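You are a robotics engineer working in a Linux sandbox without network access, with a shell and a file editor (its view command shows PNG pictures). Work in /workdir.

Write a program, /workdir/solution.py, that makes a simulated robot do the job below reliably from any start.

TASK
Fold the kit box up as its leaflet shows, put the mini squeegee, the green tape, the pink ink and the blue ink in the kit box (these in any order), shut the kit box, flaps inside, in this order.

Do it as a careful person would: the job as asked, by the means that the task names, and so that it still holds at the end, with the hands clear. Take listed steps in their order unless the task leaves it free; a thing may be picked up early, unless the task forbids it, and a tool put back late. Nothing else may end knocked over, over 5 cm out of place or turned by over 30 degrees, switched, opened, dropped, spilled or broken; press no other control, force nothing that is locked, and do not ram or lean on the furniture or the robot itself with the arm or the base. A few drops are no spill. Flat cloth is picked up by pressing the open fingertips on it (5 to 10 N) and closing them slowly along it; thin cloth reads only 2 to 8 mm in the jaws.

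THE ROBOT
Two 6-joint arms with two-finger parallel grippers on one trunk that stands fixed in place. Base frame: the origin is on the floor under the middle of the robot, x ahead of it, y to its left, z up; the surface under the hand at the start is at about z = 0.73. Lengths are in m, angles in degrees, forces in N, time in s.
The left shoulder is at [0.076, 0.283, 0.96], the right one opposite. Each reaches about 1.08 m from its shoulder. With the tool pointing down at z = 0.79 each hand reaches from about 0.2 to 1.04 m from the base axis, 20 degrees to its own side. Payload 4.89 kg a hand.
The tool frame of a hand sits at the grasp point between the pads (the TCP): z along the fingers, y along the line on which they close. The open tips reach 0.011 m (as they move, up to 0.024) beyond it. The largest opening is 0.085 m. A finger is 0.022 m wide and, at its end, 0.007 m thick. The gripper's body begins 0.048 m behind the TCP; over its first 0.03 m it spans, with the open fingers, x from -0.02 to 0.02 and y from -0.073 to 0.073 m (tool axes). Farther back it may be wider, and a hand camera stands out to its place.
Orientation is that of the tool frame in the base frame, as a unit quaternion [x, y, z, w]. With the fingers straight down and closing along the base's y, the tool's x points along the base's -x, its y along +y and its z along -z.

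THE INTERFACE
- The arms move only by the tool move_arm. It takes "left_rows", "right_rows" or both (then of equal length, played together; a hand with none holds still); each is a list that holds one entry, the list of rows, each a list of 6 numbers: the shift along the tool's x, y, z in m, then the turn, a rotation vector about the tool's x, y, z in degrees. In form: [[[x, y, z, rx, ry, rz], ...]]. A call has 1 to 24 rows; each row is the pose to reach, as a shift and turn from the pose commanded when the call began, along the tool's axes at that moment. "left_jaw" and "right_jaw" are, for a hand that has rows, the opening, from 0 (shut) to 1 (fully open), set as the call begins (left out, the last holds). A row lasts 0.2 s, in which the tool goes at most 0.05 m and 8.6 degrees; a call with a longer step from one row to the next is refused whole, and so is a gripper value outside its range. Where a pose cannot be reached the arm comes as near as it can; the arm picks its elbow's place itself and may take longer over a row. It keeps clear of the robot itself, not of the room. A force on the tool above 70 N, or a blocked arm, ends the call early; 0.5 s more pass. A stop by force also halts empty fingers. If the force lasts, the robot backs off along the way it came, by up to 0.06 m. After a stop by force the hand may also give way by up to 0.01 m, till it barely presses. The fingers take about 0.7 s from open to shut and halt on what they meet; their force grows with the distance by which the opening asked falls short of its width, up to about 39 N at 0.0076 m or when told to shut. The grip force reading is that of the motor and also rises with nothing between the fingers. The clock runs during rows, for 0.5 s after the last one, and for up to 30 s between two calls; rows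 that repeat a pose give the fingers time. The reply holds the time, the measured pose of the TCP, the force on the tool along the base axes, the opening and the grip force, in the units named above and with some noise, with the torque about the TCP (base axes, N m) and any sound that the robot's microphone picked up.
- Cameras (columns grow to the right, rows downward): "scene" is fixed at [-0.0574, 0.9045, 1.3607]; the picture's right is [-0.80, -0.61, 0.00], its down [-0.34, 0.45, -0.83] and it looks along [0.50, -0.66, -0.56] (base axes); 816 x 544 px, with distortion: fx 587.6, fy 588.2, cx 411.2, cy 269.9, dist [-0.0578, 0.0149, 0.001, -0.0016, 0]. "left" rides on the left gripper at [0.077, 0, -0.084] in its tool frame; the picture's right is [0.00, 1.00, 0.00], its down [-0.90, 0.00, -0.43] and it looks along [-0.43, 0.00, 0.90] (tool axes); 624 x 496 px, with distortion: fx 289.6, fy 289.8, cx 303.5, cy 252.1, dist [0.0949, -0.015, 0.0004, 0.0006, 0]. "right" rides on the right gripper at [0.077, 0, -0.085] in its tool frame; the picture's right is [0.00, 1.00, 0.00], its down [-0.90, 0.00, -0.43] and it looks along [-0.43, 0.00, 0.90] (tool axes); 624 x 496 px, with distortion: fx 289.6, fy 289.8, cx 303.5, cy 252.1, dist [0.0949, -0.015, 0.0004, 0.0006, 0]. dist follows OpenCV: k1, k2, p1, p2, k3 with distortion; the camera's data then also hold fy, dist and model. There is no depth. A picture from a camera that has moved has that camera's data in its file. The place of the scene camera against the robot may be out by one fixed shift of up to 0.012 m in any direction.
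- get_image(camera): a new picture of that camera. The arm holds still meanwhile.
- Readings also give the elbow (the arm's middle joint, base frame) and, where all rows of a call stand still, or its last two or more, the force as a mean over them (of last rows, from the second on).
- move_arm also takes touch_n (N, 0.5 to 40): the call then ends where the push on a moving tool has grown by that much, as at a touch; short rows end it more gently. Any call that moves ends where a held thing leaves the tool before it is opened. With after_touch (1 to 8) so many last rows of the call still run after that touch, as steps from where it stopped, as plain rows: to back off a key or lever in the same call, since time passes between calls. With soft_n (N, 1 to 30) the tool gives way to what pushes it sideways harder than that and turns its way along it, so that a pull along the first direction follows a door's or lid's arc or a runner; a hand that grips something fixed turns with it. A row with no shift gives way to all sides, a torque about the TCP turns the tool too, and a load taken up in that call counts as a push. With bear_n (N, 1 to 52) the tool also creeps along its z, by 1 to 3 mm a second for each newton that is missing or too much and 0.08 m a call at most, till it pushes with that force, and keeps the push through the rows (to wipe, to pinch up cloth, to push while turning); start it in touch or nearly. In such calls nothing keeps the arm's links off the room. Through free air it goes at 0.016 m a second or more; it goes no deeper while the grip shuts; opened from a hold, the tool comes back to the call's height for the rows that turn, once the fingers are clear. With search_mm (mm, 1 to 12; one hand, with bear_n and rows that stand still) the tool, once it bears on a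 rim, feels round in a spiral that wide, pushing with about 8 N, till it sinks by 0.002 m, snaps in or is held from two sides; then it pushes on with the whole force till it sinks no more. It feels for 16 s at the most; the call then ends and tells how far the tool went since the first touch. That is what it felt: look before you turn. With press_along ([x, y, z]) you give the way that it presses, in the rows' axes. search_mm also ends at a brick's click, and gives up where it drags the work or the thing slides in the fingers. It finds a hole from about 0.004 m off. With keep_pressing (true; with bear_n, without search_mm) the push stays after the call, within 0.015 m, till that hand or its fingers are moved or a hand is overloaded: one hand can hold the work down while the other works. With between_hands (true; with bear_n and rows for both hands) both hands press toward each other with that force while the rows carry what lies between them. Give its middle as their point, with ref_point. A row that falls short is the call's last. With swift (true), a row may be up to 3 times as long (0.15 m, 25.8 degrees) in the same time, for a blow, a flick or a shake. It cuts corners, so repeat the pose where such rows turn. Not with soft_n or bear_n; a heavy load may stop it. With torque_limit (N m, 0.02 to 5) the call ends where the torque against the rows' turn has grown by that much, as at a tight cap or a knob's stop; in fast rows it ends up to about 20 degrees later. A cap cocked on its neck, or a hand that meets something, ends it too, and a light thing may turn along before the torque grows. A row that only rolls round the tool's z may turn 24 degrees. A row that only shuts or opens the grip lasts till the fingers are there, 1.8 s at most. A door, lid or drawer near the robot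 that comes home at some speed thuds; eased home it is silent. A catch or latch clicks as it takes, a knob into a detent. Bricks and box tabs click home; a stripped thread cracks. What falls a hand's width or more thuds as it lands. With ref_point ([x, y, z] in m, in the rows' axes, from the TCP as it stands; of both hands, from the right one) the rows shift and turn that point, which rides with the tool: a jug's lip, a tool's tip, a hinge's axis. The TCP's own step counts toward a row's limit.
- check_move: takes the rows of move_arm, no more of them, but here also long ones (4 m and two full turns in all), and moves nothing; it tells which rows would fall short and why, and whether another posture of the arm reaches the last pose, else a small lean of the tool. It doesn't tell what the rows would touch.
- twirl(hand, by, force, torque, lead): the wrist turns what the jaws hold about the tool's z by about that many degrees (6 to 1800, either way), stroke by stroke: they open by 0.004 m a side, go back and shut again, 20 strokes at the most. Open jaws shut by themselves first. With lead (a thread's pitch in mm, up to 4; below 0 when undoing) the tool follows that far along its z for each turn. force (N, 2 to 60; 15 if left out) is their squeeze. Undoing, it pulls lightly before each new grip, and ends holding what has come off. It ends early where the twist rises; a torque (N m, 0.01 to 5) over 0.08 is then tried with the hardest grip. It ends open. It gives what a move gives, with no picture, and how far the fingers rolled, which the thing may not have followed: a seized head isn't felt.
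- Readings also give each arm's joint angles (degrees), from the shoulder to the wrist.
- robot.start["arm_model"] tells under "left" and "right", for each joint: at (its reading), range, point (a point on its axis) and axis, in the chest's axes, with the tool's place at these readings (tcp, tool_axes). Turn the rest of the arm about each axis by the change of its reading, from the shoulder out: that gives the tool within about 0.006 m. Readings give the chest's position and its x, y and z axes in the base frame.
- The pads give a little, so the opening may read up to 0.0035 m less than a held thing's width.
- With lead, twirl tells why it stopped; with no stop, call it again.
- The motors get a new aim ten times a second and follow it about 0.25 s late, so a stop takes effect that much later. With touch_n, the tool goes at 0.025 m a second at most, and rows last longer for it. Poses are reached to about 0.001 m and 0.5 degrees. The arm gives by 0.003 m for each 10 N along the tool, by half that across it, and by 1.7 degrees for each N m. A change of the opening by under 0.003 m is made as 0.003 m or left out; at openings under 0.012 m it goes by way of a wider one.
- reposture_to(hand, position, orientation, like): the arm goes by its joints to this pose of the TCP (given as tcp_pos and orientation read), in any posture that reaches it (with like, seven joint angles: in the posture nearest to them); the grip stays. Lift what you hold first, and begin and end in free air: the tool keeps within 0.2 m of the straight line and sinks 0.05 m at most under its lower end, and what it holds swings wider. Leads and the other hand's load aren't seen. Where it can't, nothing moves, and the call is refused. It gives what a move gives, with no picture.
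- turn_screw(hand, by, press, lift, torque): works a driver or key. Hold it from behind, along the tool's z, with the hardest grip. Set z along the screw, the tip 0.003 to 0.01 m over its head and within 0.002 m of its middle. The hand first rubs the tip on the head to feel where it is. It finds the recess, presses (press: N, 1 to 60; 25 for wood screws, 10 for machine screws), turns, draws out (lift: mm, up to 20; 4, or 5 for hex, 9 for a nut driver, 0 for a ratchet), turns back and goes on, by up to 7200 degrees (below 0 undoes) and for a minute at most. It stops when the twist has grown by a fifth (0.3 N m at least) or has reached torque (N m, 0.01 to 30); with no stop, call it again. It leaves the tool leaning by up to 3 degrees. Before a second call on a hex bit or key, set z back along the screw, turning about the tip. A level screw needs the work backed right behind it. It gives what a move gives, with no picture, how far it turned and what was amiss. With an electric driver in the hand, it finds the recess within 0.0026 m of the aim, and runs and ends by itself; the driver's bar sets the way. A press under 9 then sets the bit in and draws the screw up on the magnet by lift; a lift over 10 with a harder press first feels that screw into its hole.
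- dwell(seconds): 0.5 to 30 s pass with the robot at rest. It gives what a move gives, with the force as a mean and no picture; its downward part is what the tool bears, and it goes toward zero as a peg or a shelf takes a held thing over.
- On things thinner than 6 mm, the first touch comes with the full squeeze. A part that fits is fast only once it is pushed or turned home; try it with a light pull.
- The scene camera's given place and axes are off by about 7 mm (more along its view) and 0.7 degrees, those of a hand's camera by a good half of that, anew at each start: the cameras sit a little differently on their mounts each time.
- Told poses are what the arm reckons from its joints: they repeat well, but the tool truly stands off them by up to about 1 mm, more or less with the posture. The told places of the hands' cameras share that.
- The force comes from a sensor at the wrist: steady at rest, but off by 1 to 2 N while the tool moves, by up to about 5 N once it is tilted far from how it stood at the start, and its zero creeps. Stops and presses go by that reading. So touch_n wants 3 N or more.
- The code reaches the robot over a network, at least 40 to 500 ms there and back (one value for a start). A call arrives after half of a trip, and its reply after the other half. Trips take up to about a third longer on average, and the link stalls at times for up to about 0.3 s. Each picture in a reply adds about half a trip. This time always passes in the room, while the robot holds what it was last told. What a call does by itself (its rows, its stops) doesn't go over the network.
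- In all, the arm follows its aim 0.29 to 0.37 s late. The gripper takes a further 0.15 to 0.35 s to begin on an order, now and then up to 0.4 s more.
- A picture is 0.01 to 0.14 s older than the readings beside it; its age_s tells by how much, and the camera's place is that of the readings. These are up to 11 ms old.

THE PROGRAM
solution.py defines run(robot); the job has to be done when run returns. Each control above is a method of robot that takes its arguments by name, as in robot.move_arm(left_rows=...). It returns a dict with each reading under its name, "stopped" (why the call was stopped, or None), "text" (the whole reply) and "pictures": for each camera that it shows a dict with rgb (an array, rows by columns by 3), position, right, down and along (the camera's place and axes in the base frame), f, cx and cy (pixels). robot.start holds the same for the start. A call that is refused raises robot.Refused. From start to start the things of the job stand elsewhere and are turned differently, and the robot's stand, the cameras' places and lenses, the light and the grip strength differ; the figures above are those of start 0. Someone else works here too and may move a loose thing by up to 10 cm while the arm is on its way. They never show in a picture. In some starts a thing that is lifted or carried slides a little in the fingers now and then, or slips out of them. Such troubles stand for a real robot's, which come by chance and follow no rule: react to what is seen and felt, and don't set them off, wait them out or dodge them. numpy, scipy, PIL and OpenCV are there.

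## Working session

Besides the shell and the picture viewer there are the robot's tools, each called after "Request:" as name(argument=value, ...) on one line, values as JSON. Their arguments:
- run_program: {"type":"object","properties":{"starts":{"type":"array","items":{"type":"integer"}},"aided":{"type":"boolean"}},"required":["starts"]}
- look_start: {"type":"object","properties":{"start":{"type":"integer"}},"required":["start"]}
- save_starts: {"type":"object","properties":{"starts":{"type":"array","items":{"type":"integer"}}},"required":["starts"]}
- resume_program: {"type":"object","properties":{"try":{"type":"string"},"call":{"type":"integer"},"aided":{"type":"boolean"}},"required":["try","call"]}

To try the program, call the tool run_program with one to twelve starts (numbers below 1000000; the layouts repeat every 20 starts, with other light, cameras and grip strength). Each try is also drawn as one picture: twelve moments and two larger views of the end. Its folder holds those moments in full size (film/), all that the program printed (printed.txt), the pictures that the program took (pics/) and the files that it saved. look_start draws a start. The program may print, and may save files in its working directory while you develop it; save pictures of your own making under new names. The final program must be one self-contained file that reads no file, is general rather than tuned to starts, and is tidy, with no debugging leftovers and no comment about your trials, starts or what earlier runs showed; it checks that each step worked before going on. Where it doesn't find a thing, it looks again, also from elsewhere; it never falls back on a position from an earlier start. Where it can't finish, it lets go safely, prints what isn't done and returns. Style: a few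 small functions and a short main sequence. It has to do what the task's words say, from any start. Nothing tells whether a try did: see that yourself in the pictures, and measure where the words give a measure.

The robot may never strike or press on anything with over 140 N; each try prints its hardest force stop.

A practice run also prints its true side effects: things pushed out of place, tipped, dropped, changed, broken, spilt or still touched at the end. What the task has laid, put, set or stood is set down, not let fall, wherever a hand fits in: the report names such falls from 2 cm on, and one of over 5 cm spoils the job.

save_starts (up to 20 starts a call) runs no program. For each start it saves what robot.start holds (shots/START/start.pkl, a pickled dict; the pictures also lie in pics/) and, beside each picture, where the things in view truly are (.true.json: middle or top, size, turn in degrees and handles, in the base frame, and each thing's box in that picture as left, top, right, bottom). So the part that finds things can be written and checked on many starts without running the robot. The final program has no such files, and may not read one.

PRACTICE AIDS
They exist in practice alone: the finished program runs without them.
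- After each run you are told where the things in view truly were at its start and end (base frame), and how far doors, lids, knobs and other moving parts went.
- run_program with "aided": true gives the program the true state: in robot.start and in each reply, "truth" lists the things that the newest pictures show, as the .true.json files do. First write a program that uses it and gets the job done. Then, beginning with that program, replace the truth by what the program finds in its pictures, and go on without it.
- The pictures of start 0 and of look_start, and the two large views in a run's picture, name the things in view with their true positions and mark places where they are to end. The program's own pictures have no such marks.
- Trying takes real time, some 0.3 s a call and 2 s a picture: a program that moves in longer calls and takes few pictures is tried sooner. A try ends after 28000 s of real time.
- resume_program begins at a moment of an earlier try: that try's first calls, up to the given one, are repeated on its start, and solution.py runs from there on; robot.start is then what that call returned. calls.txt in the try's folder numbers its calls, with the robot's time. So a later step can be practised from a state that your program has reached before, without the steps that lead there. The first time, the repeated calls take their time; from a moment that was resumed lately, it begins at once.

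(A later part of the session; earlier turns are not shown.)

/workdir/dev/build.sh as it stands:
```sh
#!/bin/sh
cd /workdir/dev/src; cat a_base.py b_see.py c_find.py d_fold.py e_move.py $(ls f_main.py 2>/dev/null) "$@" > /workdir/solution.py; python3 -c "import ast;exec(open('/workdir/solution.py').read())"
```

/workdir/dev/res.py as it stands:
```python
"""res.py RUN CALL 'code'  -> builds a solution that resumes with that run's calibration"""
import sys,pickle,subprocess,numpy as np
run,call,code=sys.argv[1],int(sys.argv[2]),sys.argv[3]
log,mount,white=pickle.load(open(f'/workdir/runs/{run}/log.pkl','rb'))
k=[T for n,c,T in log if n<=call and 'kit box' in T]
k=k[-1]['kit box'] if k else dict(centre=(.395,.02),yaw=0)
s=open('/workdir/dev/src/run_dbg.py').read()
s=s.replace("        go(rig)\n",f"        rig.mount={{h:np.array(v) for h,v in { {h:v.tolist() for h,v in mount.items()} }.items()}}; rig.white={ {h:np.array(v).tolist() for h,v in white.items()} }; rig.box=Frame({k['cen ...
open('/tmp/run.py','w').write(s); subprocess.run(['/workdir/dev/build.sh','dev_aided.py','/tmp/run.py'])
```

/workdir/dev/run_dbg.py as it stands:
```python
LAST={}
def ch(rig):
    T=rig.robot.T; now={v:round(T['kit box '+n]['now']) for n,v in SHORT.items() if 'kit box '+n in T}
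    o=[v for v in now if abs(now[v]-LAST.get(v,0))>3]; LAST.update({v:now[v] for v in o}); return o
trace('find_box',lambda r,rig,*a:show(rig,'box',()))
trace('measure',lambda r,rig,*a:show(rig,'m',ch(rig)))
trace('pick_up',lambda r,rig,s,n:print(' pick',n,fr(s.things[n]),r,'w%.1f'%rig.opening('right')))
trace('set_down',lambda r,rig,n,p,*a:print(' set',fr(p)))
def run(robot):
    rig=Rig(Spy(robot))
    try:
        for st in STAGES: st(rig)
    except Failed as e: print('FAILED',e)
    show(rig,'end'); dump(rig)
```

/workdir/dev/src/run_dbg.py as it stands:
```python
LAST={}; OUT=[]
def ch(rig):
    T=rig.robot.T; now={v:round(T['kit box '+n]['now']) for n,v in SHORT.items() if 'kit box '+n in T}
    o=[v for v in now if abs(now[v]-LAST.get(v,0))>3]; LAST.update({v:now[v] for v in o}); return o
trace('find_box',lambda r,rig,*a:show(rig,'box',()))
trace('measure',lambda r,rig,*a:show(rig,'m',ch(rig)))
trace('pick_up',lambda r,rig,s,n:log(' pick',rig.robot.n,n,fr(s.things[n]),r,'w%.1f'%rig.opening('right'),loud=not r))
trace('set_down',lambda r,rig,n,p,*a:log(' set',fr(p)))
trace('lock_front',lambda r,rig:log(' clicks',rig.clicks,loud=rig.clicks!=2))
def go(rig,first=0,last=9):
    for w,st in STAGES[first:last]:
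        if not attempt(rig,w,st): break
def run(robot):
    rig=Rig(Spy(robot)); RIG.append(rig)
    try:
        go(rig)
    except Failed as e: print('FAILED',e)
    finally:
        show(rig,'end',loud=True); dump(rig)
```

View /tmp/v.png

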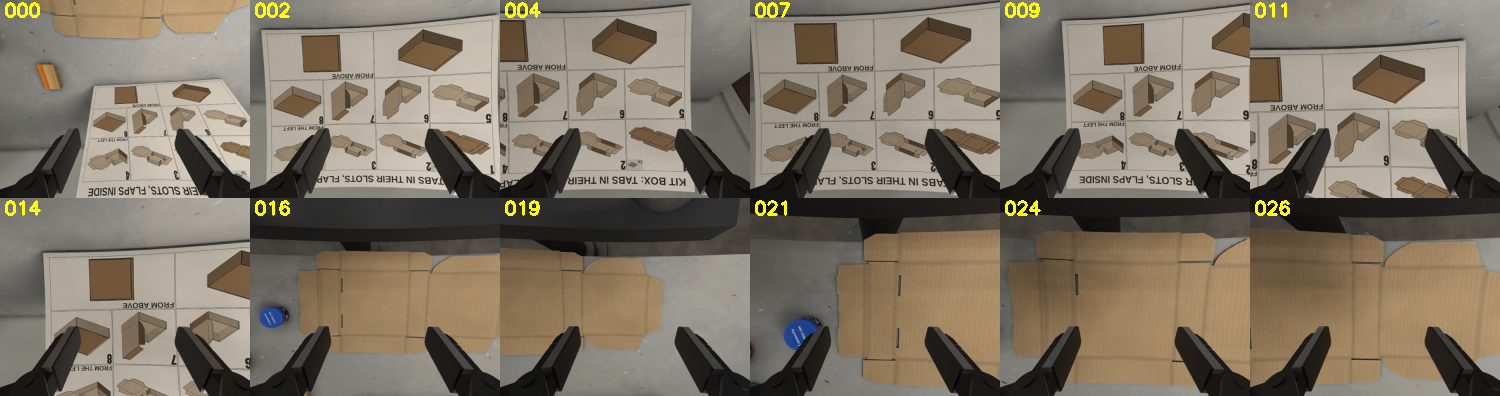

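```bash
cd /workdir/runs/002_start1/pics; python3 - <<'EOF'
import cv2
ims=[cv2.resize(cv2.rotate(cv2.imread(f),cv2.ROTATE_180),None,fx=1.25,fy=1.25,interpolation=cv2.INTER_CUBIC) for f in ('004_left.png','002_left.png')]
cv2.imwrite('/tmp/v.png',cv2.hconcat(ims))
EOF
```

```text
(no output)
```

View /tmp/v.png

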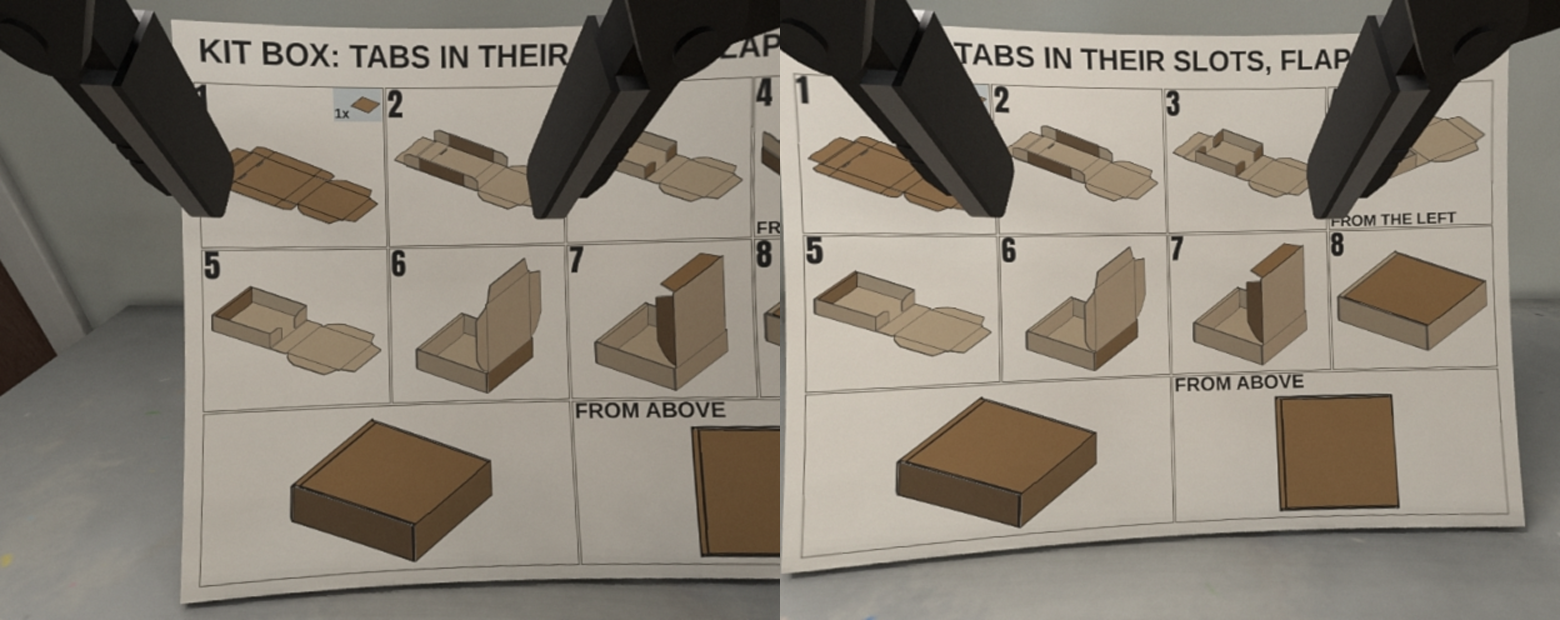

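```bash
cd /workdir/dev; grep -E " m F" ../runs/072_start53/log.txt | sed -n '16,20p'; python3 res.py 072_start53 310 '
box=rig.box; hold_rim(rig,box); get_behind_lid(rig,box,12)
rig.move("left", behind_lid(box, (12, 16, 20, 25, 30, 35, 40)), step=25)
for hold,top in ((1,96),(4,96),(30,96),(120,96),(5,104)):
    rig.move("left", behind_lid(box, (50, 60, 70, 80, 90, top)), step=25)
    for _ in range(max(1,hold//30)): rig.wait(min(hold,30))
    peek(rig,"left",["BW","LID"])
    rig.move("left", behind_lid(box, (80, 70, 60, 50, 40, 30))); rig.wait(2); print(hold,top,end=""); peek(rig,"left",["BW","LID"])
rig.wait(30); peek(rig,"left",["BW","LID"])'
```

```text
#294 m F28 [397,21,-0.2] err(0.8,-0.6) FL56
#310 m F5 [397,25,-0.6] err(0.3,-0.8) IW92
#322 m F2 [397,29,-1.0] err(0.9,-0.3) WT87
#326 m F2 [397,29,-1.0] err(1.1,-0.5) 
#341 m F1 [397,29,-1.0] err(0.8,-0.4) BW37
```

Request:
resume_program(try="072_start53", call=310, aided=true)

```text
start 53: the program ran to its end; ended at 960 s after 40 calls; force stops 0; side effects: kit front is still touched; kit roll is still touched; picture: runs/074_start53/film.png
truly, at the start (base frame, m): kit box middle [0.484, 0.168, 0.731], turned -21.0 degrees; mini squeegee middle [0.635, -0.025, 0.739], turned -119.0 degrees; kit box inside top [0.485, 0.169, 0.733], turned -21.0 degrees; green tape middle [0.619, -0.141, 0.739], turned 136.0 degrees; pink ink middle [0.472, -0.114, 0.744], turned -140.0 degrees; blue ink middle [0.359, -0.112, 0.744], turned -71.0 degrees; letter i block middle [0.605, -0.35, 0.742], turned -110.0 degrees; kit box right back ear middle [0.629, 0.235, 0.731], turned to 0.0 degrees (shut 90.0, open 0.0); kit box right side middle [0.588, 0.127, 0.731], turned to 0.0 degrees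 (shut 90.0, open 0.0); box leaflet middle [0.836, 0.17, 0.863], turned -97.0 degrees; kit box back wall middle [0.527, 0.276, 0.731], turned to -0.0 degrees (shut 90.0, open 0.0); letter p block middle [0.495, -0.355, 0.742], turned -78.0 degrees; kit box right lid wing middle [0.662, 0.345, 0.731], turned to 0.0 degrees (shut 90.0, open 0.0); kit box lid middle [0.567, 0.378, 0.731], turned to 0.0 degrees (shut 90.0, open 0.0); kit box right front ear middle [0.545, 0.018, 0.731], turned to -0.0 degrees (shut 90.0, open 0.0); kit box front wall middle [0.442, 0.06, 0.731], turned to -0.0 degrees (shut 90.0, open 0.0)
truly, at the end (base frame, m): kit box middle [0.397, 0.034, 0.731], turned 0.0 degrees; mini squeegee middle [0.635, -0.025, 0.739], turned -119.0 degrees; kit box inside top [0.397, 0.035, 0.733], turned 0.0 degrees; green tape middle [0.619, -0.141, 0.739], turned 136.0 degrees; pink ink middle [0.427, -0.152, 0.744], turned -144.0 degrees; kit box wall top middle [0.397, -0.054, 0.78], turned to 86.8 degrees (shut 90.0, open 0.0); kit box front wall middle [0.396, -0.058, 0.756], turned to 90.5 degrees (shut 90.0, open 0.0); kit box inner wall middle [0.397, -0.05, 0.756], turned to 92.4 degrees (shut 90.0, open 0.0); kit box lid flap middle [0.399, 0.265, 0.916], turned to 55.3 degrees (shut 90.0, open 0.0); kit box lid middle [0.398, 0.216, 0.831], turned to 8.6 degrees (shut 90.0, open 0.0); kit box right lid wing middle [0.48, 0.203, 0.845], turned to 90.0 degrees (shut 90.0, open 0.0); kit box left lid wing middle [0.317, 0.204, 0.845], turned to 93.4 degrees (shut 90.0, open 0.0); kit box right side middle [0.484, 0.033, 0.756], turned to 89.1 degrees (shut 90.0, open 0.0); kit box left side middle [0.31, 0.034, 0.756], turned to 89.3 degrees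 (shut 90.0, open 0.0); kit box back wall middle [0.398, 0.143, 0.748], turned to 42.0 degrees (shut 90.0, open 0.0); kit box right back ear middle [0.458, 0.119, 0.756], turned to 94.4 degrees (shut 90.0, open 0.0)
truly, parts that move: kit box right back ear turns from 90 (shut) to 0 (open) degrees: 0 at the start, 0 to 94.8 on the way, 94.4 at the end; kit box right side turns from 90 (shut) to 0 (open) degrees: 0 at the start, 0 to 89.9 on the way, 89.1 at the end; kit box back wall turns from 90 (shut) to 0 (open) degrees: -0 at the start, -0.2 to 90.7 on the way, 42 at the end; kit box right lid wing turns from 90 (shut) to 0 (open) degrees: 0 at the start, 0 to 156.9 on the way, 90 at the end; kit box lid turns from 90 (shut) to 0 (open) degrees: 0 at the start, -1.4 to 22.8 on the way, 8.6 at the end; kit box right front ear turns from 90 (shut) to 0 (open) degrees: -0 at the start, -0 to -0 on the way, -0 at the end; kit box front wall turns from 90 (shut) to 0 (open) degrees: -0 at the start, -0 to 90.5 on the way, 90.5 at the end; kit box lid flap turns from 90 (shut) to 0 (open) degrees: 0.2 at the start, 0.2 to 97.5 on the way, 55.3 at the end
   [  0.8  79.9 195.8] [-0.8  1.1  1.5] BW90 LID10 [397.  26.]
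1 96   [  0.7 283.5  83.5] [-1.5 -0.2  1.7] BW35 LID-0 [397.  26.]
   [  0.9  79.9 196. ] [-1.4  1.6  1.8] BW91 LID9 [397.  27.]
4 96   [  0.5 283.6  83.9] [-0.9  0.3  0.8] BW40 LID-0 [397.  27.]
   [  1.1  79.9 195.9] [-0.9  1.1  1.4] BW91 LID9 [397.  28.]
30 96   [  0.4 283.4  83.9] [-1.8  0.1  1. ] BW41 LID-0 [397.  28.]
   [  0.6  80.  195.9] [-1.4  1.2  1. ] BW91 LID11 [397.  32.]
120 96   [  0.3 283.8  83.9] [-0.8 -0.7  1.1] BW41 LID-0 [397.  32.]
   [  0.8  49.3 190.3] [-0.3  1.2  1.2] BW91 LID23 [397.  33.]
5 104   [  1.  283.3  84.1] [-0.7 -0.6  0.6] BW42 LID9 [397.  33.]
   [  1.  283.2  84.1] [-0.6 -0.5  0.7] BW42 LID9 [397.  34.]
#350 end F3 [397,26,-1.0] err(0.0,-8.0) LS89 RS89 LBE94 RBE94 FW90 WT87 IW92 BW42 LID9 LW93 RW90 FL55
```

```bash
cd /workdir/dev; ./build.sh; wc -l ../solution.py; awk 'length>100{print FILENAME":"FNR": "length}' src/[a-f]_*.py | tr '\n' ' '; python3 -m pyflakes ../solution.py 2>&1 | head; cp -r src src_bak1
```

```text
1117 ../solution.py
src/a_base.py:69: 106 src/a_base.py:103: 105 src/a_base.py:215: 103 src/b_see.py:53: 102 src/b_see.py:54: 107 src/c_find.py:28: 106 src/c_find.py:34: 110 src/c_find.py:78: 103 src/c_find.py:89: 115 src/c_find.py:133: 107 src/c_find.py:134: 101 src/c_find.py:143: 116 src/c_find.py:146: 102 src/c_find.py:184: 102 src/c_find.py:186: 104 src/c_find.py:188: 102 src/c_find.py:193: 122 src/d_fold.py:31: 106 src/d_fold.py:40: 107 src/d_fold.py:168: 102 src/d_fold.py:175: 110 src/e_move.py:59: 117 src/e_move.py:60: 115 src/e_move.py:61: 117 src/e_move.py:114: 110 src/e_move.py:131: 105 src/e_move.py:195: 105 src/f_main.py:74: 125 src/f_main.py:75: 127 src/f_main.py:88: 123 src/f_main.py:89: 122 src/f_main.py:97: 112 src/f_main.py:123: 101 src/f_main.py:134: 107 src/f_main.py:149: 101 src/f_main.py:159: 106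 
python3.13: No module named pyflakes
```

Request:
run_program(starts=[100,101,102,103,105])

```text
start 100: the program ran to its end; ended at 1023 s after 431 calls; force stops 0; side effects: none; picture: runs/075_start100/film.png
truly, at the start (base frame, m): kit box middle [0.509, 0.303, 0.731], turned 7.0 degrees; mini squeegee middle [0.4, 0.052, 0.739], turned 3.0 degrees; kit box inside top [0.509, 0.305, 0.733], turned 7.0 degrees; green tape middle [0.333, -0.276, 0.739], turned -151.0 degrees; pink ink middle [0.477, -0.145, 0.744], turned 95.0 degrees; blue ink middle [0.64, -0.037, 0.744], turned 37.0 degrees; kit box back wall middle [0.495, 0.418, 0.731], turned to -0.0 degrees (shut 90.0, open 0.0); kit box right side middle [0.619, 0.317, 0.731], turned to 0.0 degrees (shut 90.0, open 0.0); kit box left side middle [0.4, 0.289, 0.731], turned to 0.0 degrees (shut 90.0, open 0.0); kit box right back ear middle [0.604, 0.431, 0.731], turned to 0.0 degrees (shut 90.0, open 0.0); kit box left back ear middle [0.385, 0.403, 0.731], turned to 0.0 degrees (shut 90.0, open 0.0); kit box front wall middle [0.524, 0.188, 0.731], turned to -0.0 degrees (shut 90.0, open 0.0); letter i block middle [0.555, -0.3, 0.742], turned -110.0 degrees; box leaflet middle [0.789, 0.256, 0.863], turned -94.0 degrees; kit box lid middle [0.481, 0.527, 0.731], turned to 0.0 degrees (shut 90.0, open 0.0); kit box wall top middle [0.528, 0.161, 0.731], turned to -0.0 degrees (shut 90.0, open 0.0)
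truly, at the end (base frame, m): kit box middle [0.398, 0.027, 0.731], turned 0.0 degrees; mini squeegee middle [0.422, 0.003, 0.742], turned 89.0 degrees; kit box inside top [0.398, 0.029, 0.733], turned 0.0 degrees; pink ink middle [0.438, 0.074, 0.747], turned 109.0 degrees; blue ink middle [0.357, 0.003, 0.747], turned 66.0 degrees; kit box lid middle [0.398, 0.034, 0.777], turned to 93.9 degrees (shut 90.0, open 0.0); kit box wall top middle [0.397, -0.061, 0.78], turned to 84.3 degrees (shut 90.0, open 0.0); kit box left lid wing middle [0.317, 0.032, 0.759], turned to 93.6 degrees (shut 90.0, open 0.0); kit box back wall middle [0.398, 0.12, 0.756], turned to 87.5 degrees (shut 90.0, open 0.0); kit box left side middle [0.311, 0.028, 0.756], turned to 90.8 degrees (shut 90.0, open 0.0); kit box right lid wing middle [0.48, 0.031, 0.759], turned to 90.2 degrees (shut 90.0, open 0.0); kit box left back ear middle [0.339, 0.116, 0.755], turned to 89.5 degrees (shut 90.0, open 0.0); kit box right side middle [0.484, 0.027, 0.756], turned to 91.1 degrees (shut 90.0, open 0.0); kit box lid flap middle [0.397, -0.053, 0.756], turned to 85.6 degrees (shut 90.0, open 0.0); kit box right back ear middle [0.457, 0.115, 0.755], turned to 89.5 degrees (shut 90.0, open 0.0); kit box inner wall middle [0.397, -0.057, 0.757], turned to 95.0 degrees (shut 90.0, open 0.0)
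truly, parts that move: kit box back wall turns from 90 (shut) to 0 (open) degrees: -0 at the start, -1.8 to 87.5 on the way, 87.5 at the end; kit box right side turns from 90 (shut) to 0 (open) degrees: 0 at the start, 0 to 141.4 on the way, 91.1 at the end; kit box left side turns from 90 (shut) to 0 (open) degrees: 0 at the start, 0 to 144.2 on the way, 90.8 at the end; kit box right back ear turns from 90 (shut) to 0 (open) degrees: 0 at the start, -14.4 to 164.5 on the way, 89.5 at the end; kit box left back ear turns from 90 (shut) to 0 (open) degrees: 0 at the start, -22.2 to 162.5 on the way, 89.5 at the end; kit box front wall turns from 90 (shut) to 0 (open) degrees: -0 at the start, -0.1 to 91 on the way, 89.4 at the end; kit box lid turns from 90 (shut) to 0 (open) degrees: 0 at the start, -1.3 to 93.9 on the way, 93.9 at the end; kit box wall top turns from 90 (shut) to 0 (open) degrees: -0 at the start, -0.2 to 90.6 on the way, 84.3 at the end
The kit box is folded, packed and shut.

start 101: the program ran to its end; ended at 759 s after 387 calls; force stops 1, the hardest at 70 N; side effects: none; picture: runs/075_start101/film.png
truly, at the start (base frame, m): kit box middle [0.319, 0.099, 0.731], turned -1.0 degrees; mini squeegee middle [0.568, -0.101, 0.739], turned 3.0 degrees; kit box inside top [0.319, 0.101, 0.733], turned -1.0 degrees; green tape middle [0.467, -0.246, 0.739], turned -12.0 degrees; pink ink middle [0.384, -0.263, 0.744], turned -50.0 degrees; blue ink middle [0.348, -0.146, 0.744], turned -158.0 degrees; box leaflet middle [0.683, 0.251, 0.863], turned -87.0 degrees; letter i block middle [0.505, -0.35, 0.742], turned -110.0 degrees; letter p block middle [0.395, -0.355, 0.742], turned -78.0 degrees; kit box right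 back ear middle [0.431, 0.213, 0.731], turned to 0.0 degrees (shut 90.0, open 0.0); kit box right side middle [0.43, 0.097, 0.731], turned to 0.0 degrees (shut 90.0, open 0.0); kit box right lid wing middle [0.423, 0.327, 0.731], turned to 0.0 degrees (shut 90.0, open 0.0); kit box right front ear middle [0.428, -0.02, 0.731], turned to -0.0 degrees (shut 90.0, open 0.0); leaf block middle [0.295, -0.46, 0.742], turned -10.0 degrees; kit box inner wall middle [0.317, -0.071, 0.731], turned to 0.0 degrees (shut 90.0, open 0.0); kit box back wall middle [0.321, 0.215, 0.731], turned to -0.0 degrees (shut 90.0, open 0.0)
truly, at the end (base frame, m): kit box middle [0.4, 0.027, 0.731], turned 0.0 degrees; mini squeegee middle [0.423, 0.003, 0.742], turned 90.0 degrees; kit box inside top [0.4, 0.029, 0.733], turned 0.0 degrees; green tape middle [0.375, 0.074, 0.742], turned 3.0 degrees; pink ink middle [0.438, 0.074, 0.747], turned -21.0 degrees; blue ink middle [0.359, 0.002, 0.747], turned -129.0 degrees; kit box lid middle [0.4, 0.034, 0.777], turned to 94.4 degrees (shut 90.0, open 0.0); kit box wall top middle [0.399, -0.062, 0.78], turned to 85.9 degrees (shut 90.0, open 0.0); kit box left lid wing middle [0.319, 0.032, 0.758], turned to 93.6 degrees (shut 90.0, open 0.0); kit box back wall middle [0.4, 0.12, 0.756], turned to 87.5 degrees (shut 90.0, open 0.0); kit box left side middle [0.314, 0.027, 0.756], turned to 91.2 degrees (shut 90.0, open 0.0); kit box left back ear middle [0.341, 0.116, 0.755], turned to 89.5 degrees (shut 90.0, open 0.0); kit box right lid wing middle [0.482, 0.031, 0.758], turned to 90.2 degrees (shut 90.0, open 0.0); kit box right side middle [0.486, 0.027, 0.756], turned to 91.2 degrees (shut 90.0, open 0.0); kit box right back ear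 middle [0.459, 0.115, 0.755], turned to 89.5 degrees (shut 90.0, open 0.0); kit box inner wall middle [0.399, -0.058, 0.756], turned to 93.8 degrees (shut 90.0, open 0.0)
truly, parts that move: kit box right back ear turns from 90 (shut) to 0 (open) degrees: 0 at the start, -14.5 to 163.9 on the way, 89.5 at the end; kit box right side turns from 90 (shut) to 0 (open) degrees: 0 at the start, 0 to 141.5 on the way, 91.2 at the end; kit box right lid wing turns from 90 (shut) to 0 (open) degrees: 0 at the start, 0 to 159.9 on the way, 90.2 at the end; kit box right front ear turns from 90 (shut) to 0 (open) degrees: -0 at the start, -14.5 to 157 on the way, 89.6 at the end; kit box inner wall turns from 90 (shut) to 0 (open) degrees: 0 at the start, 0 to 149.7 on the way, 93.8 at the end; kit box back wall turns from 90 (shut) to 0 (open) degrees: -0 at the start, -2.2 to 87.5 on the way, 87.5 at the end; kit box lid flap turns from 90 (shut) to 0 (open) degrees: 0 at the start, -0.1 to 107.5 on the way, 84.7 at the end; kit box lid turns from 90 (shut) to 0 (open) degrees: 0 at the start, -1.4 to 94.4 on the way, 94.4 at the end
Could not raise the lid: a hand was stopped: stopped in row 8 (left hand): the force on the tool passed its limit at 70 N (the readings are from after the stop); the commanded pose is now the measured one
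The kit box is folded, packed and shut.

start 102: the program ran to its end; ended at 774 s after 367 calls; force stops 0; side effects: none; picture: runs/075_start102/film.png
truly, at the start (base frame, m): kit box middle [0.511, 0.113, 0.731], turned -7.0 degrees; mini squeegee middle [0.566, -0.229, 0.739], turned -43.0 degrees; kit box inside top [0.511, 0.114, 0.733], turned -7.0 degrees; green tape middle [0.467, -0.24, 0.739], turned -103.0 degrees; pink ink middle [0.553, -0.32, 0.744], turned -2.0 degrees; blue ink middle [0.384, -0.219, 0.744], turned -11.0 degrees; letter i block middle [0.605, -0.45, 0.742], turned -110.0 degrees; kit box right side middle [0.62, 0.099, 0.731], turned to 0.0 degrees (shut 90.0, open 0.0); kit box front wall middle [0.496, -0.002, 0.731], turned to -0.0 degrees (shut 90.0, open 0.0); kit box right front ear middle [0.606, -0.018, 0.731], turned to -0.0 degrees (shut 90.0, open 0.0); letter p block middle [0.495, -0.455, 0.742], turned -78.0 degrees; kit box wall top middle [0.493, -0.029, 0.731], turned to -0.0 degrees (shut 90.0, open 0.0); kit box inner wall middle [0.49, -0.056, 0.731], turned to 0.0 degrees (shut 90.0, open 0.0); box leaflet middle [0.827, 0.088, 0.863], turned -77.0 degrees; kit box left side middle [0.401, 0.126, 0.731], turned to 0.0 degrees (shut 90.0, open 0.0); kit box left front ear middle [0.386, 0.01, 0.731], turned to -0.0 degrees (shut 90.0, open 0.0)
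truly, at the end (base frame, m): kit box middle [0.399, 0.027, 0.731], turned 0.0 degrees; kit box inside top [0.399, 0.028, 0.733], turned 0.0 degrees; kit box lid middle [0.399, 0.034, 0.776], turned to 94.6 degrees (shut 90.0, open 0.0); kit box wall top middle [0.399, -0.062, 0.78], turned to 84.4 degrees (shut 90.0, open 0.0); kit box left lid wing middle [0.318, 0.032, 0.757], turned to 93.7 degrees (shut 90.0, open 0.0); kit box back wall middle [0.4, 0.119, 0.756], turned to 87.5 degrees (shut 90.0, open 0.0); kit box left side middle [0.313, 0.027, 0.756], turned to 91.2 degrees (shut 90.0, open 0.0); kit box left back ear middle [0.341, 0.115, 0.755], turned to 89.5 degrees (shut 90.0, open 0.0); kit box right lid wing middle [0.481, 0.031, 0.757], turned to 90.0 degrees (shut 90.0, open 0.0); kit box right side middle [0.486, 0.026, 0.756], turned to 90.1 degrees (shut 90.0, open 0.0); kit box right back ear middle [0.459, 0.115, 0.755], turned to 89.6 degrees (shut 90.0, open 0.0); kit box inner wall middle [0.399, -0.058, 0.757], turned to 95.0 degrees (shut 90.0, open 0.0); kit box lid flap middle [0.399, -0.054, 0.753], turned to 84.8 degrees (shut 90.0, open 0.0); kit box front wall middle [0.399, -0.065, 0.756], turned to 89.4 degrees (shut 90.0, open 0.0); kit box left front ear middle [0.342, -0.062, 0.755], turned to 89.6 degrees (shut 90.0, open 0.0); kit box right front ear middle [0.456, -0.062, 0.755], turned to 89.6 degrees (shut 90.0, open 0.0)
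truly, parts that move: kit box right side turns from 90 (shut) to 0 (open) degrees: 0 at the start, 0 to 141.8 on the way, 90.1 at the end; kit box front wall turns from 90 (shut) to 0 (open) degrees: -0 at the start, -0.2 to 91 on the way, 89.4 at the end; kit box right front ear turns from 90 (shut) to 0 (open) degrees: -0 at the start, -15.9 to 158 on the way, 89.6 at the end; kit box wall top turns from 90 (shut) to 0 (open) degrees: -0 at the start, -0 to 91 on the way, 84.4 at the end; kit box inner wall turns from 90 (shut) to 0 (open) degrees: 0 at the start, 0 to 147.2 on the way, 95 at the end; kit box left side turns from 90 (shut) to 0 (open) degrees: 0 at the start, -0.8 to 140.8 on the way, 91.2 at the end; kit box left front ear turns from 90 (shut) to 0 (open) degrees: -0 at the start, -13 to 158.3 on the way, 89.6 at the end; kit box lid flap turns from 90 (shut) to 0 (open) degrees: 0 at the start, 0 to 102.8 on the way, 84.8 at the end
The kit box is folded, packed and shut.

start 103: the program ran to its end; ended at 975 s after 413 calls; force stops 0; side effects: none; picture: runs/075_start103/film.png
truly, at the start (base frame, m): kit box middle [0.437, 0.188, 0.731], turned -19.0 degrees; mini squeegee middle [0.564, -0.048, 0.739], turned 64.0 degrees; kit box inside top [0.437, 0.19, 0.733], turned -19.0 degrees; green tape middle [0.438, -0.178, 0.739], turned 157.0 degrees; pink ink middle [0.269, -0.033, 0.744], turned 142.0 degrees; blue ink middle [0.276, -0.203, 0.744], turned -75.0 degrees; box leaflet middle [0.745, 0.13, 0.863], turned -87.0 degrees; letter i block middle [0.505, -0.35, 0.742], turned -110.0 degrees; kit box right back ear middle [0.579, 0.261, 0.731], turned to 0.0 degrees (shut 90.0, open 0.0); kit box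 right front ear middle [0.503, 0.041, 0.731], turned to -0.0 degrees (shut 90.0, open 0.0); kit box right lid wing middle [0.607, 0.372, 0.731], turned to 0.0 degrees (shut 90.0, open 0.0); letter p block middle [0.395, -0.355, 0.742], turned -78.0 degrees; kit box inner wall middle [0.381, 0.027, 0.731], turned to 0.0 degrees (shut 90.0, open 0.0); kit box right side middle [0.541, 0.152, 0.731], turned to 0.0 degrees (shut 90.0, open 0.0); kit box back wall middle [0.475, 0.297, 0.731], turned to -0.0 degrees (shut 90.0, open 0.0); kit box lid middle [0.511, 0.402, 0.731], turned to 0.0 degrees (shut 90.0, open 0.0)
truly, at the end (base frame, m): kit box middle [0.399, 0.028, 0.731], turned 0.0 degrees; mini squeegee middle [0.422, 0.004, 0.742], turned 90.0 degrees; kit box inside top [0.399, 0.03, 0.733], turned 0.0 degrees; green tape middle [0.375, 0.075, 0.742], turned 170.0 degrees; pink ink middle [0.441, 0.074, 0.747], turned 171.0 degrees; blue ink middle [0.358, 0.003, 0.747], turned -47.0 degrees; kit box lid middle [0.399, 0.035, 0.777], turned to 94.0 degrees (shut 90.0, open 0.0); kit box wall top middle [0.399, -0.06, 0.78], turned to 84.8 degrees (shut 90.0, open 0.0); kit box left lid wing middle [0.319, 0.033, 0.759], turned to 93.9 degrees (shut 90.0, open 0.0); kit box back wall middle [0.4, 0.121, 0.756], turned to 87.5 degrees (shut 90.0, open 0.0); kit box left side middle [0.313, 0.029, 0.756], turned to 91.2 degrees (shut 90.0, open 0.0); kit box right lid wing middle [0.481, 0.032, 0.758], turned to 90.2 degrees (shut 90.0, open 0.0); kit box left back ear middle [0.341, 0.117, 0.755], turned to 89.7 degrees (shut 90.0, open 0.0); kit box right side middle [0.485, 0.028, 0.756], turned to 91.2 degrees (shut 90.0, open 0.0); kit box right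 back ear middle [0.459, 0.116, 0.755], turned to 90.2 degrees (shut 90.0, open 0.0); kit box lid flap middle [0.399, -0.052, 0.755], turned to 85.1 degrees (shut 90.0, open 0.0)
truly, parts that move: kit box right back ear turns from 90 (shut) to 0 (open) degrees: 0 at the start, -13.5 to 165 on the way, 90.2 at the end; kit box right front ear turns from 90 (shut) to 0 (open) degrees: -0 at the start, -13.5 to 159.8 on the way, 89.6 at the end; kit box right lid wing turns from 90 (shut) to 0 (open) degrees: 0 at the start, 0 to 160.3 on the way, 90.2 at the end; kit box inner wall turns from 90 (shut) to 0 (open) degrees: 0 at the start, 0 to 147.6 on the way, 94.9 at the end; kit box right side turns from 90 (shut) to 0 (open) degrees: 0 at the start, 0 to 141 on the way, 91.2 at the end; kit box back wall turns from 90 (shut) to 0 (open) degrees: -0 at the start, -1.9 to 87.5 on the way, 87.5 at the end; kit box lid turns from 90 (shut) to 0 (open) degrees: 0 at the start, -4.5 to 94 on the way, 94 at the end; kit box lid flap turns from 90 (shut) to 0 (open) degrees: 0 at the start, 0 to 107.2 on the way, 85.1 at the end
The kit box is folded, packed and shut.

start 105: the program ran to its end; ended at 857 s after 385 calls; force stops 0; side effects: none; picture: runs/075_start105/film.png
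truly, at the start (base frame, m): kit box middle [0.399, 0.189, 0.731], turned 13.0 degrees; mini squeegee middle [0.629, -0.044, 0.739], turned 59.0 degrees; kit box inside top [0.398, 0.191, 0.733], turned 13.0 degrees; green tape middle [0.413, -0.08, 0.739], turned -153.0 degrees; pink ink middle [0.545, -0.213, 0.744], turned 178.0 degrees; blue ink middle [0.408, -0.182, 0.744], turned -2.0 degrees; letter i block middle [0.555, -0.3, 0.742], turned -110.0 degrees; box leaflet middle [0.784, 0.273, 0.863], turned -103.0 degrees; kit box right side middle [0.507, 0.214, 0.731], turned to 0.0 degrees (shut 90.0, open 0.0); letter p block middle [0.445, -0.305, 0.742], turned -78.0 degrees; kit box right back ear middle [0.481, 0.326, 0.731], turned to 0.0 degrees (shut 90.0, open 0.0); kit box right front ear middle [0.533, 0.1, 0.731], turned to -0.0 degrees (shut 90.0, open 0.0); type leaflet middle [0.764, -0.56, 0.863], turned -90.0 degrees; kit box back wall middle [0.373, 0.302, 0.731], turned to -0.0 degrees (shut 90.0, open 0.0); kit box front wall middle [0.425, 0.076, 0.731], turned to -0.0 degrees (shut 90.0, open 0.0); kit box right lid wing middle [0.445, 0.436, 0.731], turned to 0.0 degrees (shut 90.0, open 0.0)
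truly, at the end (base frame, m): kit box middle [0.398, 0.024, 0.731], turned 0.0 degrees; mini squeegee middle [0.423, 0.001, 0.742], turned 89.0 degrees; kit box inside top [0.398, 0.026, 0.733], turned 0.0 degrees; green tape middle [0.374, 0.071, 0.742], turned -124.0 degrees; pink ink middle [0.438, 0.071, 0.747], turned -107.0 degrees; blue ink middle [0.358, -0.001, 0.747], turned 27.0 degrees; kit box lid middle [0.398, 0.031, 0.776], turned to 94.5 degrees (shut 90.0, open 0.0); kit box wall top middle [0.397, -0.064, 0.78], turned to 85.1 degrees (shut 90.0, open 0.0); kit box left lid wing middle [0.317, 0.029, 0.758], turned to 94.0 degrees (shut 90.0, open 0.0); kit box back wall middle [0.398, 0.117, 0.756], turned to 87.6 degrees (shut 90.0, open 0.0); kit box left side middle [0.312, 0.025, 0.756], turned to 91.2 degrees (shut 90.0, open 0.0); kit box left back ear middle [0.339, 0.112, 0.755], turned to 90.9 degrees (shut 90.0, open 0.0); kit box right lid wing middle [0.48, 0.028, 0.757], turned to 90.1 degrees (shut 90.0, open 0.0); kit box right side middle [0.484, 0.024, 0.756], turned to 90.4 degrees (shut 90.0, open 0.0); kit box right back ear middle [0.457, 0.112, 0.755], turned to 90.5 degrees (shut 90.0, open 0.0); kit box inner wall middle [0.397, -0.061, 0.756], turned to 94.8 degrees (shut 90.0, open 0.0)
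truly, parts that move: kit box right side turns from 90 (shut) to 0 (open) degrees: 0 at the start, 0 to 141.7 on the way, 90.4 at the end; kit box right back ear turns from 90 (shut) to 0 (open) degrees: 0 at the start, -14.9 to 163.8 on the way, 90.5 at the end; kit box right front ear turns from 90 (shut) to 0 (open) degrees: -0 at the start, -15 to 158.5 on the way, 89.6 at the end; kit box back wall turns from 90 (shut) to 0 (open) degrees: -0 at the start, -1.9 to 87.6 on the way, 87.6 at the end; kit box front wall turns from 90 (shut) to 0 (open) degrees: -0 at the start, -0.1 to 91.3 on the way, 89.5 at the end; kit box right lid wing turns from 90 (shut) to 0 (open) degrees: 0 at the start, 0 to 160.9 on the way, 90.1 at the end; kit box lid flap turns from 90 (shut) to 0 (open) degrees: 0 at the start, 0 to 109.3 on the way, 84.3 at the end; kit box lid turns from 90 (shut) to 0 (open) degrees: 0 at the start, -1.3 to 94.5 on the way, 94.5 at the end
The kit box is folded, packed and shut.
```

```bash
cd /workdir/dev; ls; cat build.sh; wc -l src/*; cat src/a_base.py
```

```text
build.sh
dims.py
ev_things.py
layouts.py
lib0.py
lib1.py
lib2.py
lib3.py
mosaic.py
pry.py
res.py
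run_dbg.py
src
src_bak1
sub.py
t1.py
t2.py
t3.py
t4.py
t_slide.py
util.py
vt.py
#!/bin/sh
cd /workdir/dev/src; cat a_base.py b_see.py c_find.py d_fold.py e_move.py $(ls f_main.py 2>/dev/null) "$@" > /workdir/solution.py; python3 -c "import ast;exec(open('/workdir/solution.py').read())"
  222 src/a_base.py
   89 src/b_see.py
  193 src/c_find.py
  215 src/d_fold.py
   55 src/dev_aided.py
  214 src/e_move.py
  184 src/f_main.py
   19 src/run_dbg.py
 1191 total
"""Fold the kit box, put the four things in and shut it.

Lengths are in mm and angles in degrees. The box frame has its origin on the table under
the middle of the box floor, y toward the lid and z up.
"""
import re
from collections import namedtuple

import cv2
import numpy as np
from scipy.optimize import least_squares
from scipy.spatial.transform import Rotation

HANDS = ('left', 'right')
UP = np.array([0., 0., 1.])
TIP = 23.7                      # how far the shut fingertips reach beyond the TCP
HALF = 11.                      # half the width of a finger
CAMERA = (77., 0., -85.)        # place of a hand's camera, in the tool's axes
TABLE_Z = 730.                  # height of the table top
CARD = 3.                       # thickness of the card
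SIDE_X, END_Y = 86.5, 91.7      # creases round the box floor
RIM = 51.1                      # height of the rolled front wall


class Failed(Exception):
    """A step did not work."""


# ---------------------------------------------------------------- geometry

def vec(*values):
    return np.array(values, float)


def sin(angle):
    return np.sin(np.radians(angle))


def cos(angle):
    return np.cos(np.radians(angle))


def turned(axis, angle):
    return Rotation.from_rotvec(np.multiply(axis, angle), degrees=True).as_matrix()


def tool(heading, lean_x=0., lean_y=0.):
    """Fingers down and the camera toward heading, then the wrist leant toward +x and +y."""
    upright = turned(UP, heading) @ np.diag([1., -1., -1.])
    return turned(vec(-lean_y, lean_x, 0), 1.) @ upright


def finger_reach(opening):
    """How far the fingertips reach beyond the TCP at this opening."""
    return np.interp(opening, [0, 21, 42, 64, 85], [TIP, 24, 22, 18, 11])


class Frame:
    """A place and a turn on the table."""

    def __init__(self, x, y, yaw=0.):
        self.origin, self.yaw, self.axes = vec(x, y, TABLE_Z), yaw, turned(UP, yaw)

    def toward(self, other, share):
        x, y, _ = self.origin + share * (other.origin - self.origin)
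        return Frame(x, y, self.yaw + share * (other.yaw - self.yaw))

    def near(self, other, distance, angle=360.):
        return np.linalg.norm(self.origin - other.origin) < distance and abs(self.yaw - other.yaw) < angle

    def to_base(self, points):
        return np.asarray(points, float) @ self.axes.T + self.origin

    def to_local(self, points):
        return (np.asarray(points, float) - self.origin) @ self.axes

    def pose(self, point, axes, spot=(0, 0, TIP)):
        """The TCP pose that puts a spot of the hand (tool axes) at a point of this frame."""
        return self.to_base(point - axes @ np.asarray(spot, float)), self.axes @ axes


TABLE = Frame(0, 0)
FRONT_SPOT = Frame(385, 160)    # where both arms have room to fold the walls
LID_SPOT = Frame(395, 20)       # where both arms have room to work on the lid


# ---------------------------------------------------------------- the arms

def split(start, poses, counts):
    """The poses in between, with the given number of steps for each leg."""
    steps = []
    for (p0, r0), (p1, r1), count in zip([start] + poses, poses, counts):
        twist = Rotation.from_matrix(r0.T @ r1).as_rotvec(degrees=True)
        steps += [(p0 + (p1 - p0) * k / count, r0 @ turned(twist, k / count))
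                  for k in range(1, count + 1)]
    return steps


def the_safe_way_round(start, poses):
    """The same path, with a pose added halfway where the wrist might turn toward its stop."""
    path = [start]
    for pose in poses:
        headings = [np.degrees(np.arctan2(axes[1, 0], axes[0, 0])) % 360 for _, axes in (path[-1], pose)]
        if np.ptp(headings) > 140:
            path.append(((path[-1][0] + pose[0]) / 2, tool(np.mean(headings))))
        path.append(pose)
    return path[1:]


def gap(one, other):
    """Distance and angle between two poses."""
    return (np.linalg.norm(one[0] - other[0]),
            np.degrees(Rotation.from_matrix(one[1].T @ other[1]).magnitude()))


def row(start, pose):
    shift = start[1].T @ (pose[0] - start[0]) / 1000
    twist = Rotation.from_matrix(start[1].T @ pose[1]).as_rotvec(degrees=True)
    return [float(value) for value in (*shift, *twist)]


class Rig:
    """The robot, moved by poses in the base frame."""

    def __init__(self, robot):
        self.robot, self.reading, self.clicks = robot, robot.start, 0
        self.aim = {hand: self.pose(hand) for hand in HANDS}
        self.mount, self.white = {hand: np.zeros(6) for hand in HANDS}, {}
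        self.box, self.laden = None, False

    def pose(self, hand):
        return (1000 * vec(*self.reading[hand + '_tcp_pos']),
                Rotation.from_quat(self.reading[hand + '_orientation']).as_matrix())

    def spot(self, hand, spot=(0, 0, TIP)):
        position, axes = self.pose(hand)
        return position + axes @ np.asarray(spot, float)

    def force(self, hand):
        return vec(*self.reading[hand + '_wrist_force'])

    def opening(self, hand):
        return 1000 * self.reading[hand + '_grip_width']

    def wait(self, seconds):
        self.reading = self.robot.dwell(seconds=seconds)

    def play(self, steps, options):
        """One call of the arms. Returns how many of the steps are done."""
        rows = {hand + '_rows': [[row(self.aim[hand], pose) for pose in poses]]
                for hand, poses in steps.items()}
        self.reading = self.robot.move_arm(**rows, **options)
        text = self.reading['text']
        self.clicks += sum(heard.count('click') for heard in re.findall('heard:.*', text))
        cut_short = self.reading['stopped'] or 'out of reach' in text
        for hand, poses in steps.items():
            self.aim[hand] = self.pose(hand) if cut_short else poses[-1]
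            if 'bear_n' in options and not cut_short:
                position, axes = poses[-1]
                self.aim[hand] = vec(*position[:2], self.pose(hand)[0][2]), axes
        if 'out of reach' in text:
            raise Failed('a hand cannot reach its place')
        stop = re.search(r'stopped in row (\d+)', text)
        return int(stop.group(1)) - 1 if stop else len(poses)

    def move_both(self, paths, step=45., turn=8., laden=False, **options):
        """Follow the paths. Returns whether a touch, or the loss of a load, ended them."""
        for _ in range(40):
            legs = [[gap(*leg) for leg in zip([self.aim[hand]] + poses, poses)]
                    for hand, poses in paths.items()]
            counts = np.ceil((np.array(legs) / (step, turn)).max(axis=(0, 2)) + 1e-6).astype(int)
            paths = {hand: split(self.aim[hand], poses, counts) for hand, poses in paths.items()}
            done = self.play({hand: poses[:24] for hand, poses in paths.items()}, options)
            why = self.reading['stopped']
            if why and 'left the tool' not in why:
                if 'touch_n' in options and 'limit' not in why:
                    return True
                raise Failed('a hand was stopped: ' + why)
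            if why and laden:
                return True
            if done >= counts.sum():
                return False
            paths = {hand: poses[done:] for hand, poses in paths.items()}
        raise Failed('a move keeps being stopped')

    def move(self, hand, poses, opening=None, **options):
        if opening is not None:
            options[hand + '_jaw'] = opening / 85
        return self.move_both({hand: list(poses)}, **options)

    def travel(self, hand, poses, opening=None):
        """A move that ends at rest in free air, where the aim is matched to the reading."""
        self.move(hand, the_safe_way_round(self.aim[hand], poses) + [poses[-1]] * 2, opening)
        self.aim[hand] = self.pose(hand)

    def reaches(self, hand, poses):
        rows = {hand + '_rows': [[row(self.aim[hand], pose) for pose in poses]]}
        return 'every row is in reach' in self.robot.check_move(**rows)['text']

    def grip(self, hand, opening):
        self.move(hand, [self.aim[hand]] * 4, opening)

    def press(self, hand, force, poses=None, **options):
        """Bear straight down, and go on doing so until this hand moves again."""
        down = [float(value) for value in self.aim[hand][1].T @ -UP]
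        self.move(hand, poses or [self.aim[hand]] * 3, bear_n=force, keep_pressing=True,
                  press_along=down, **options)

    def feel_table(self, hand, pose):
        """Come down to a pose that should just touch the table. Returns how much higher that is."""
        position, axes = pose
        self.move(hand, [(position + height * UP, axes) for height in (15, 5, 5)])
        free = self.pose(hand)[0][2]
        self.move(hand, [(position - 2.3 * UP, axes)] * 2, step=1.2)
        return max(self.pose(hand)[0][2] - free + 5, -.5)     # past its edge there is no table to feel

    def rise(self, hand, height, opening=None):
        """Go straight up until the fingertips are that high over the table."""
        position, axes = self.aim[hand]
        lift = max(0., TABLE_Z + height - self.spot(hand)[2])
        self.travel(hand, [(position + lift * UP, axes)], opening)
```

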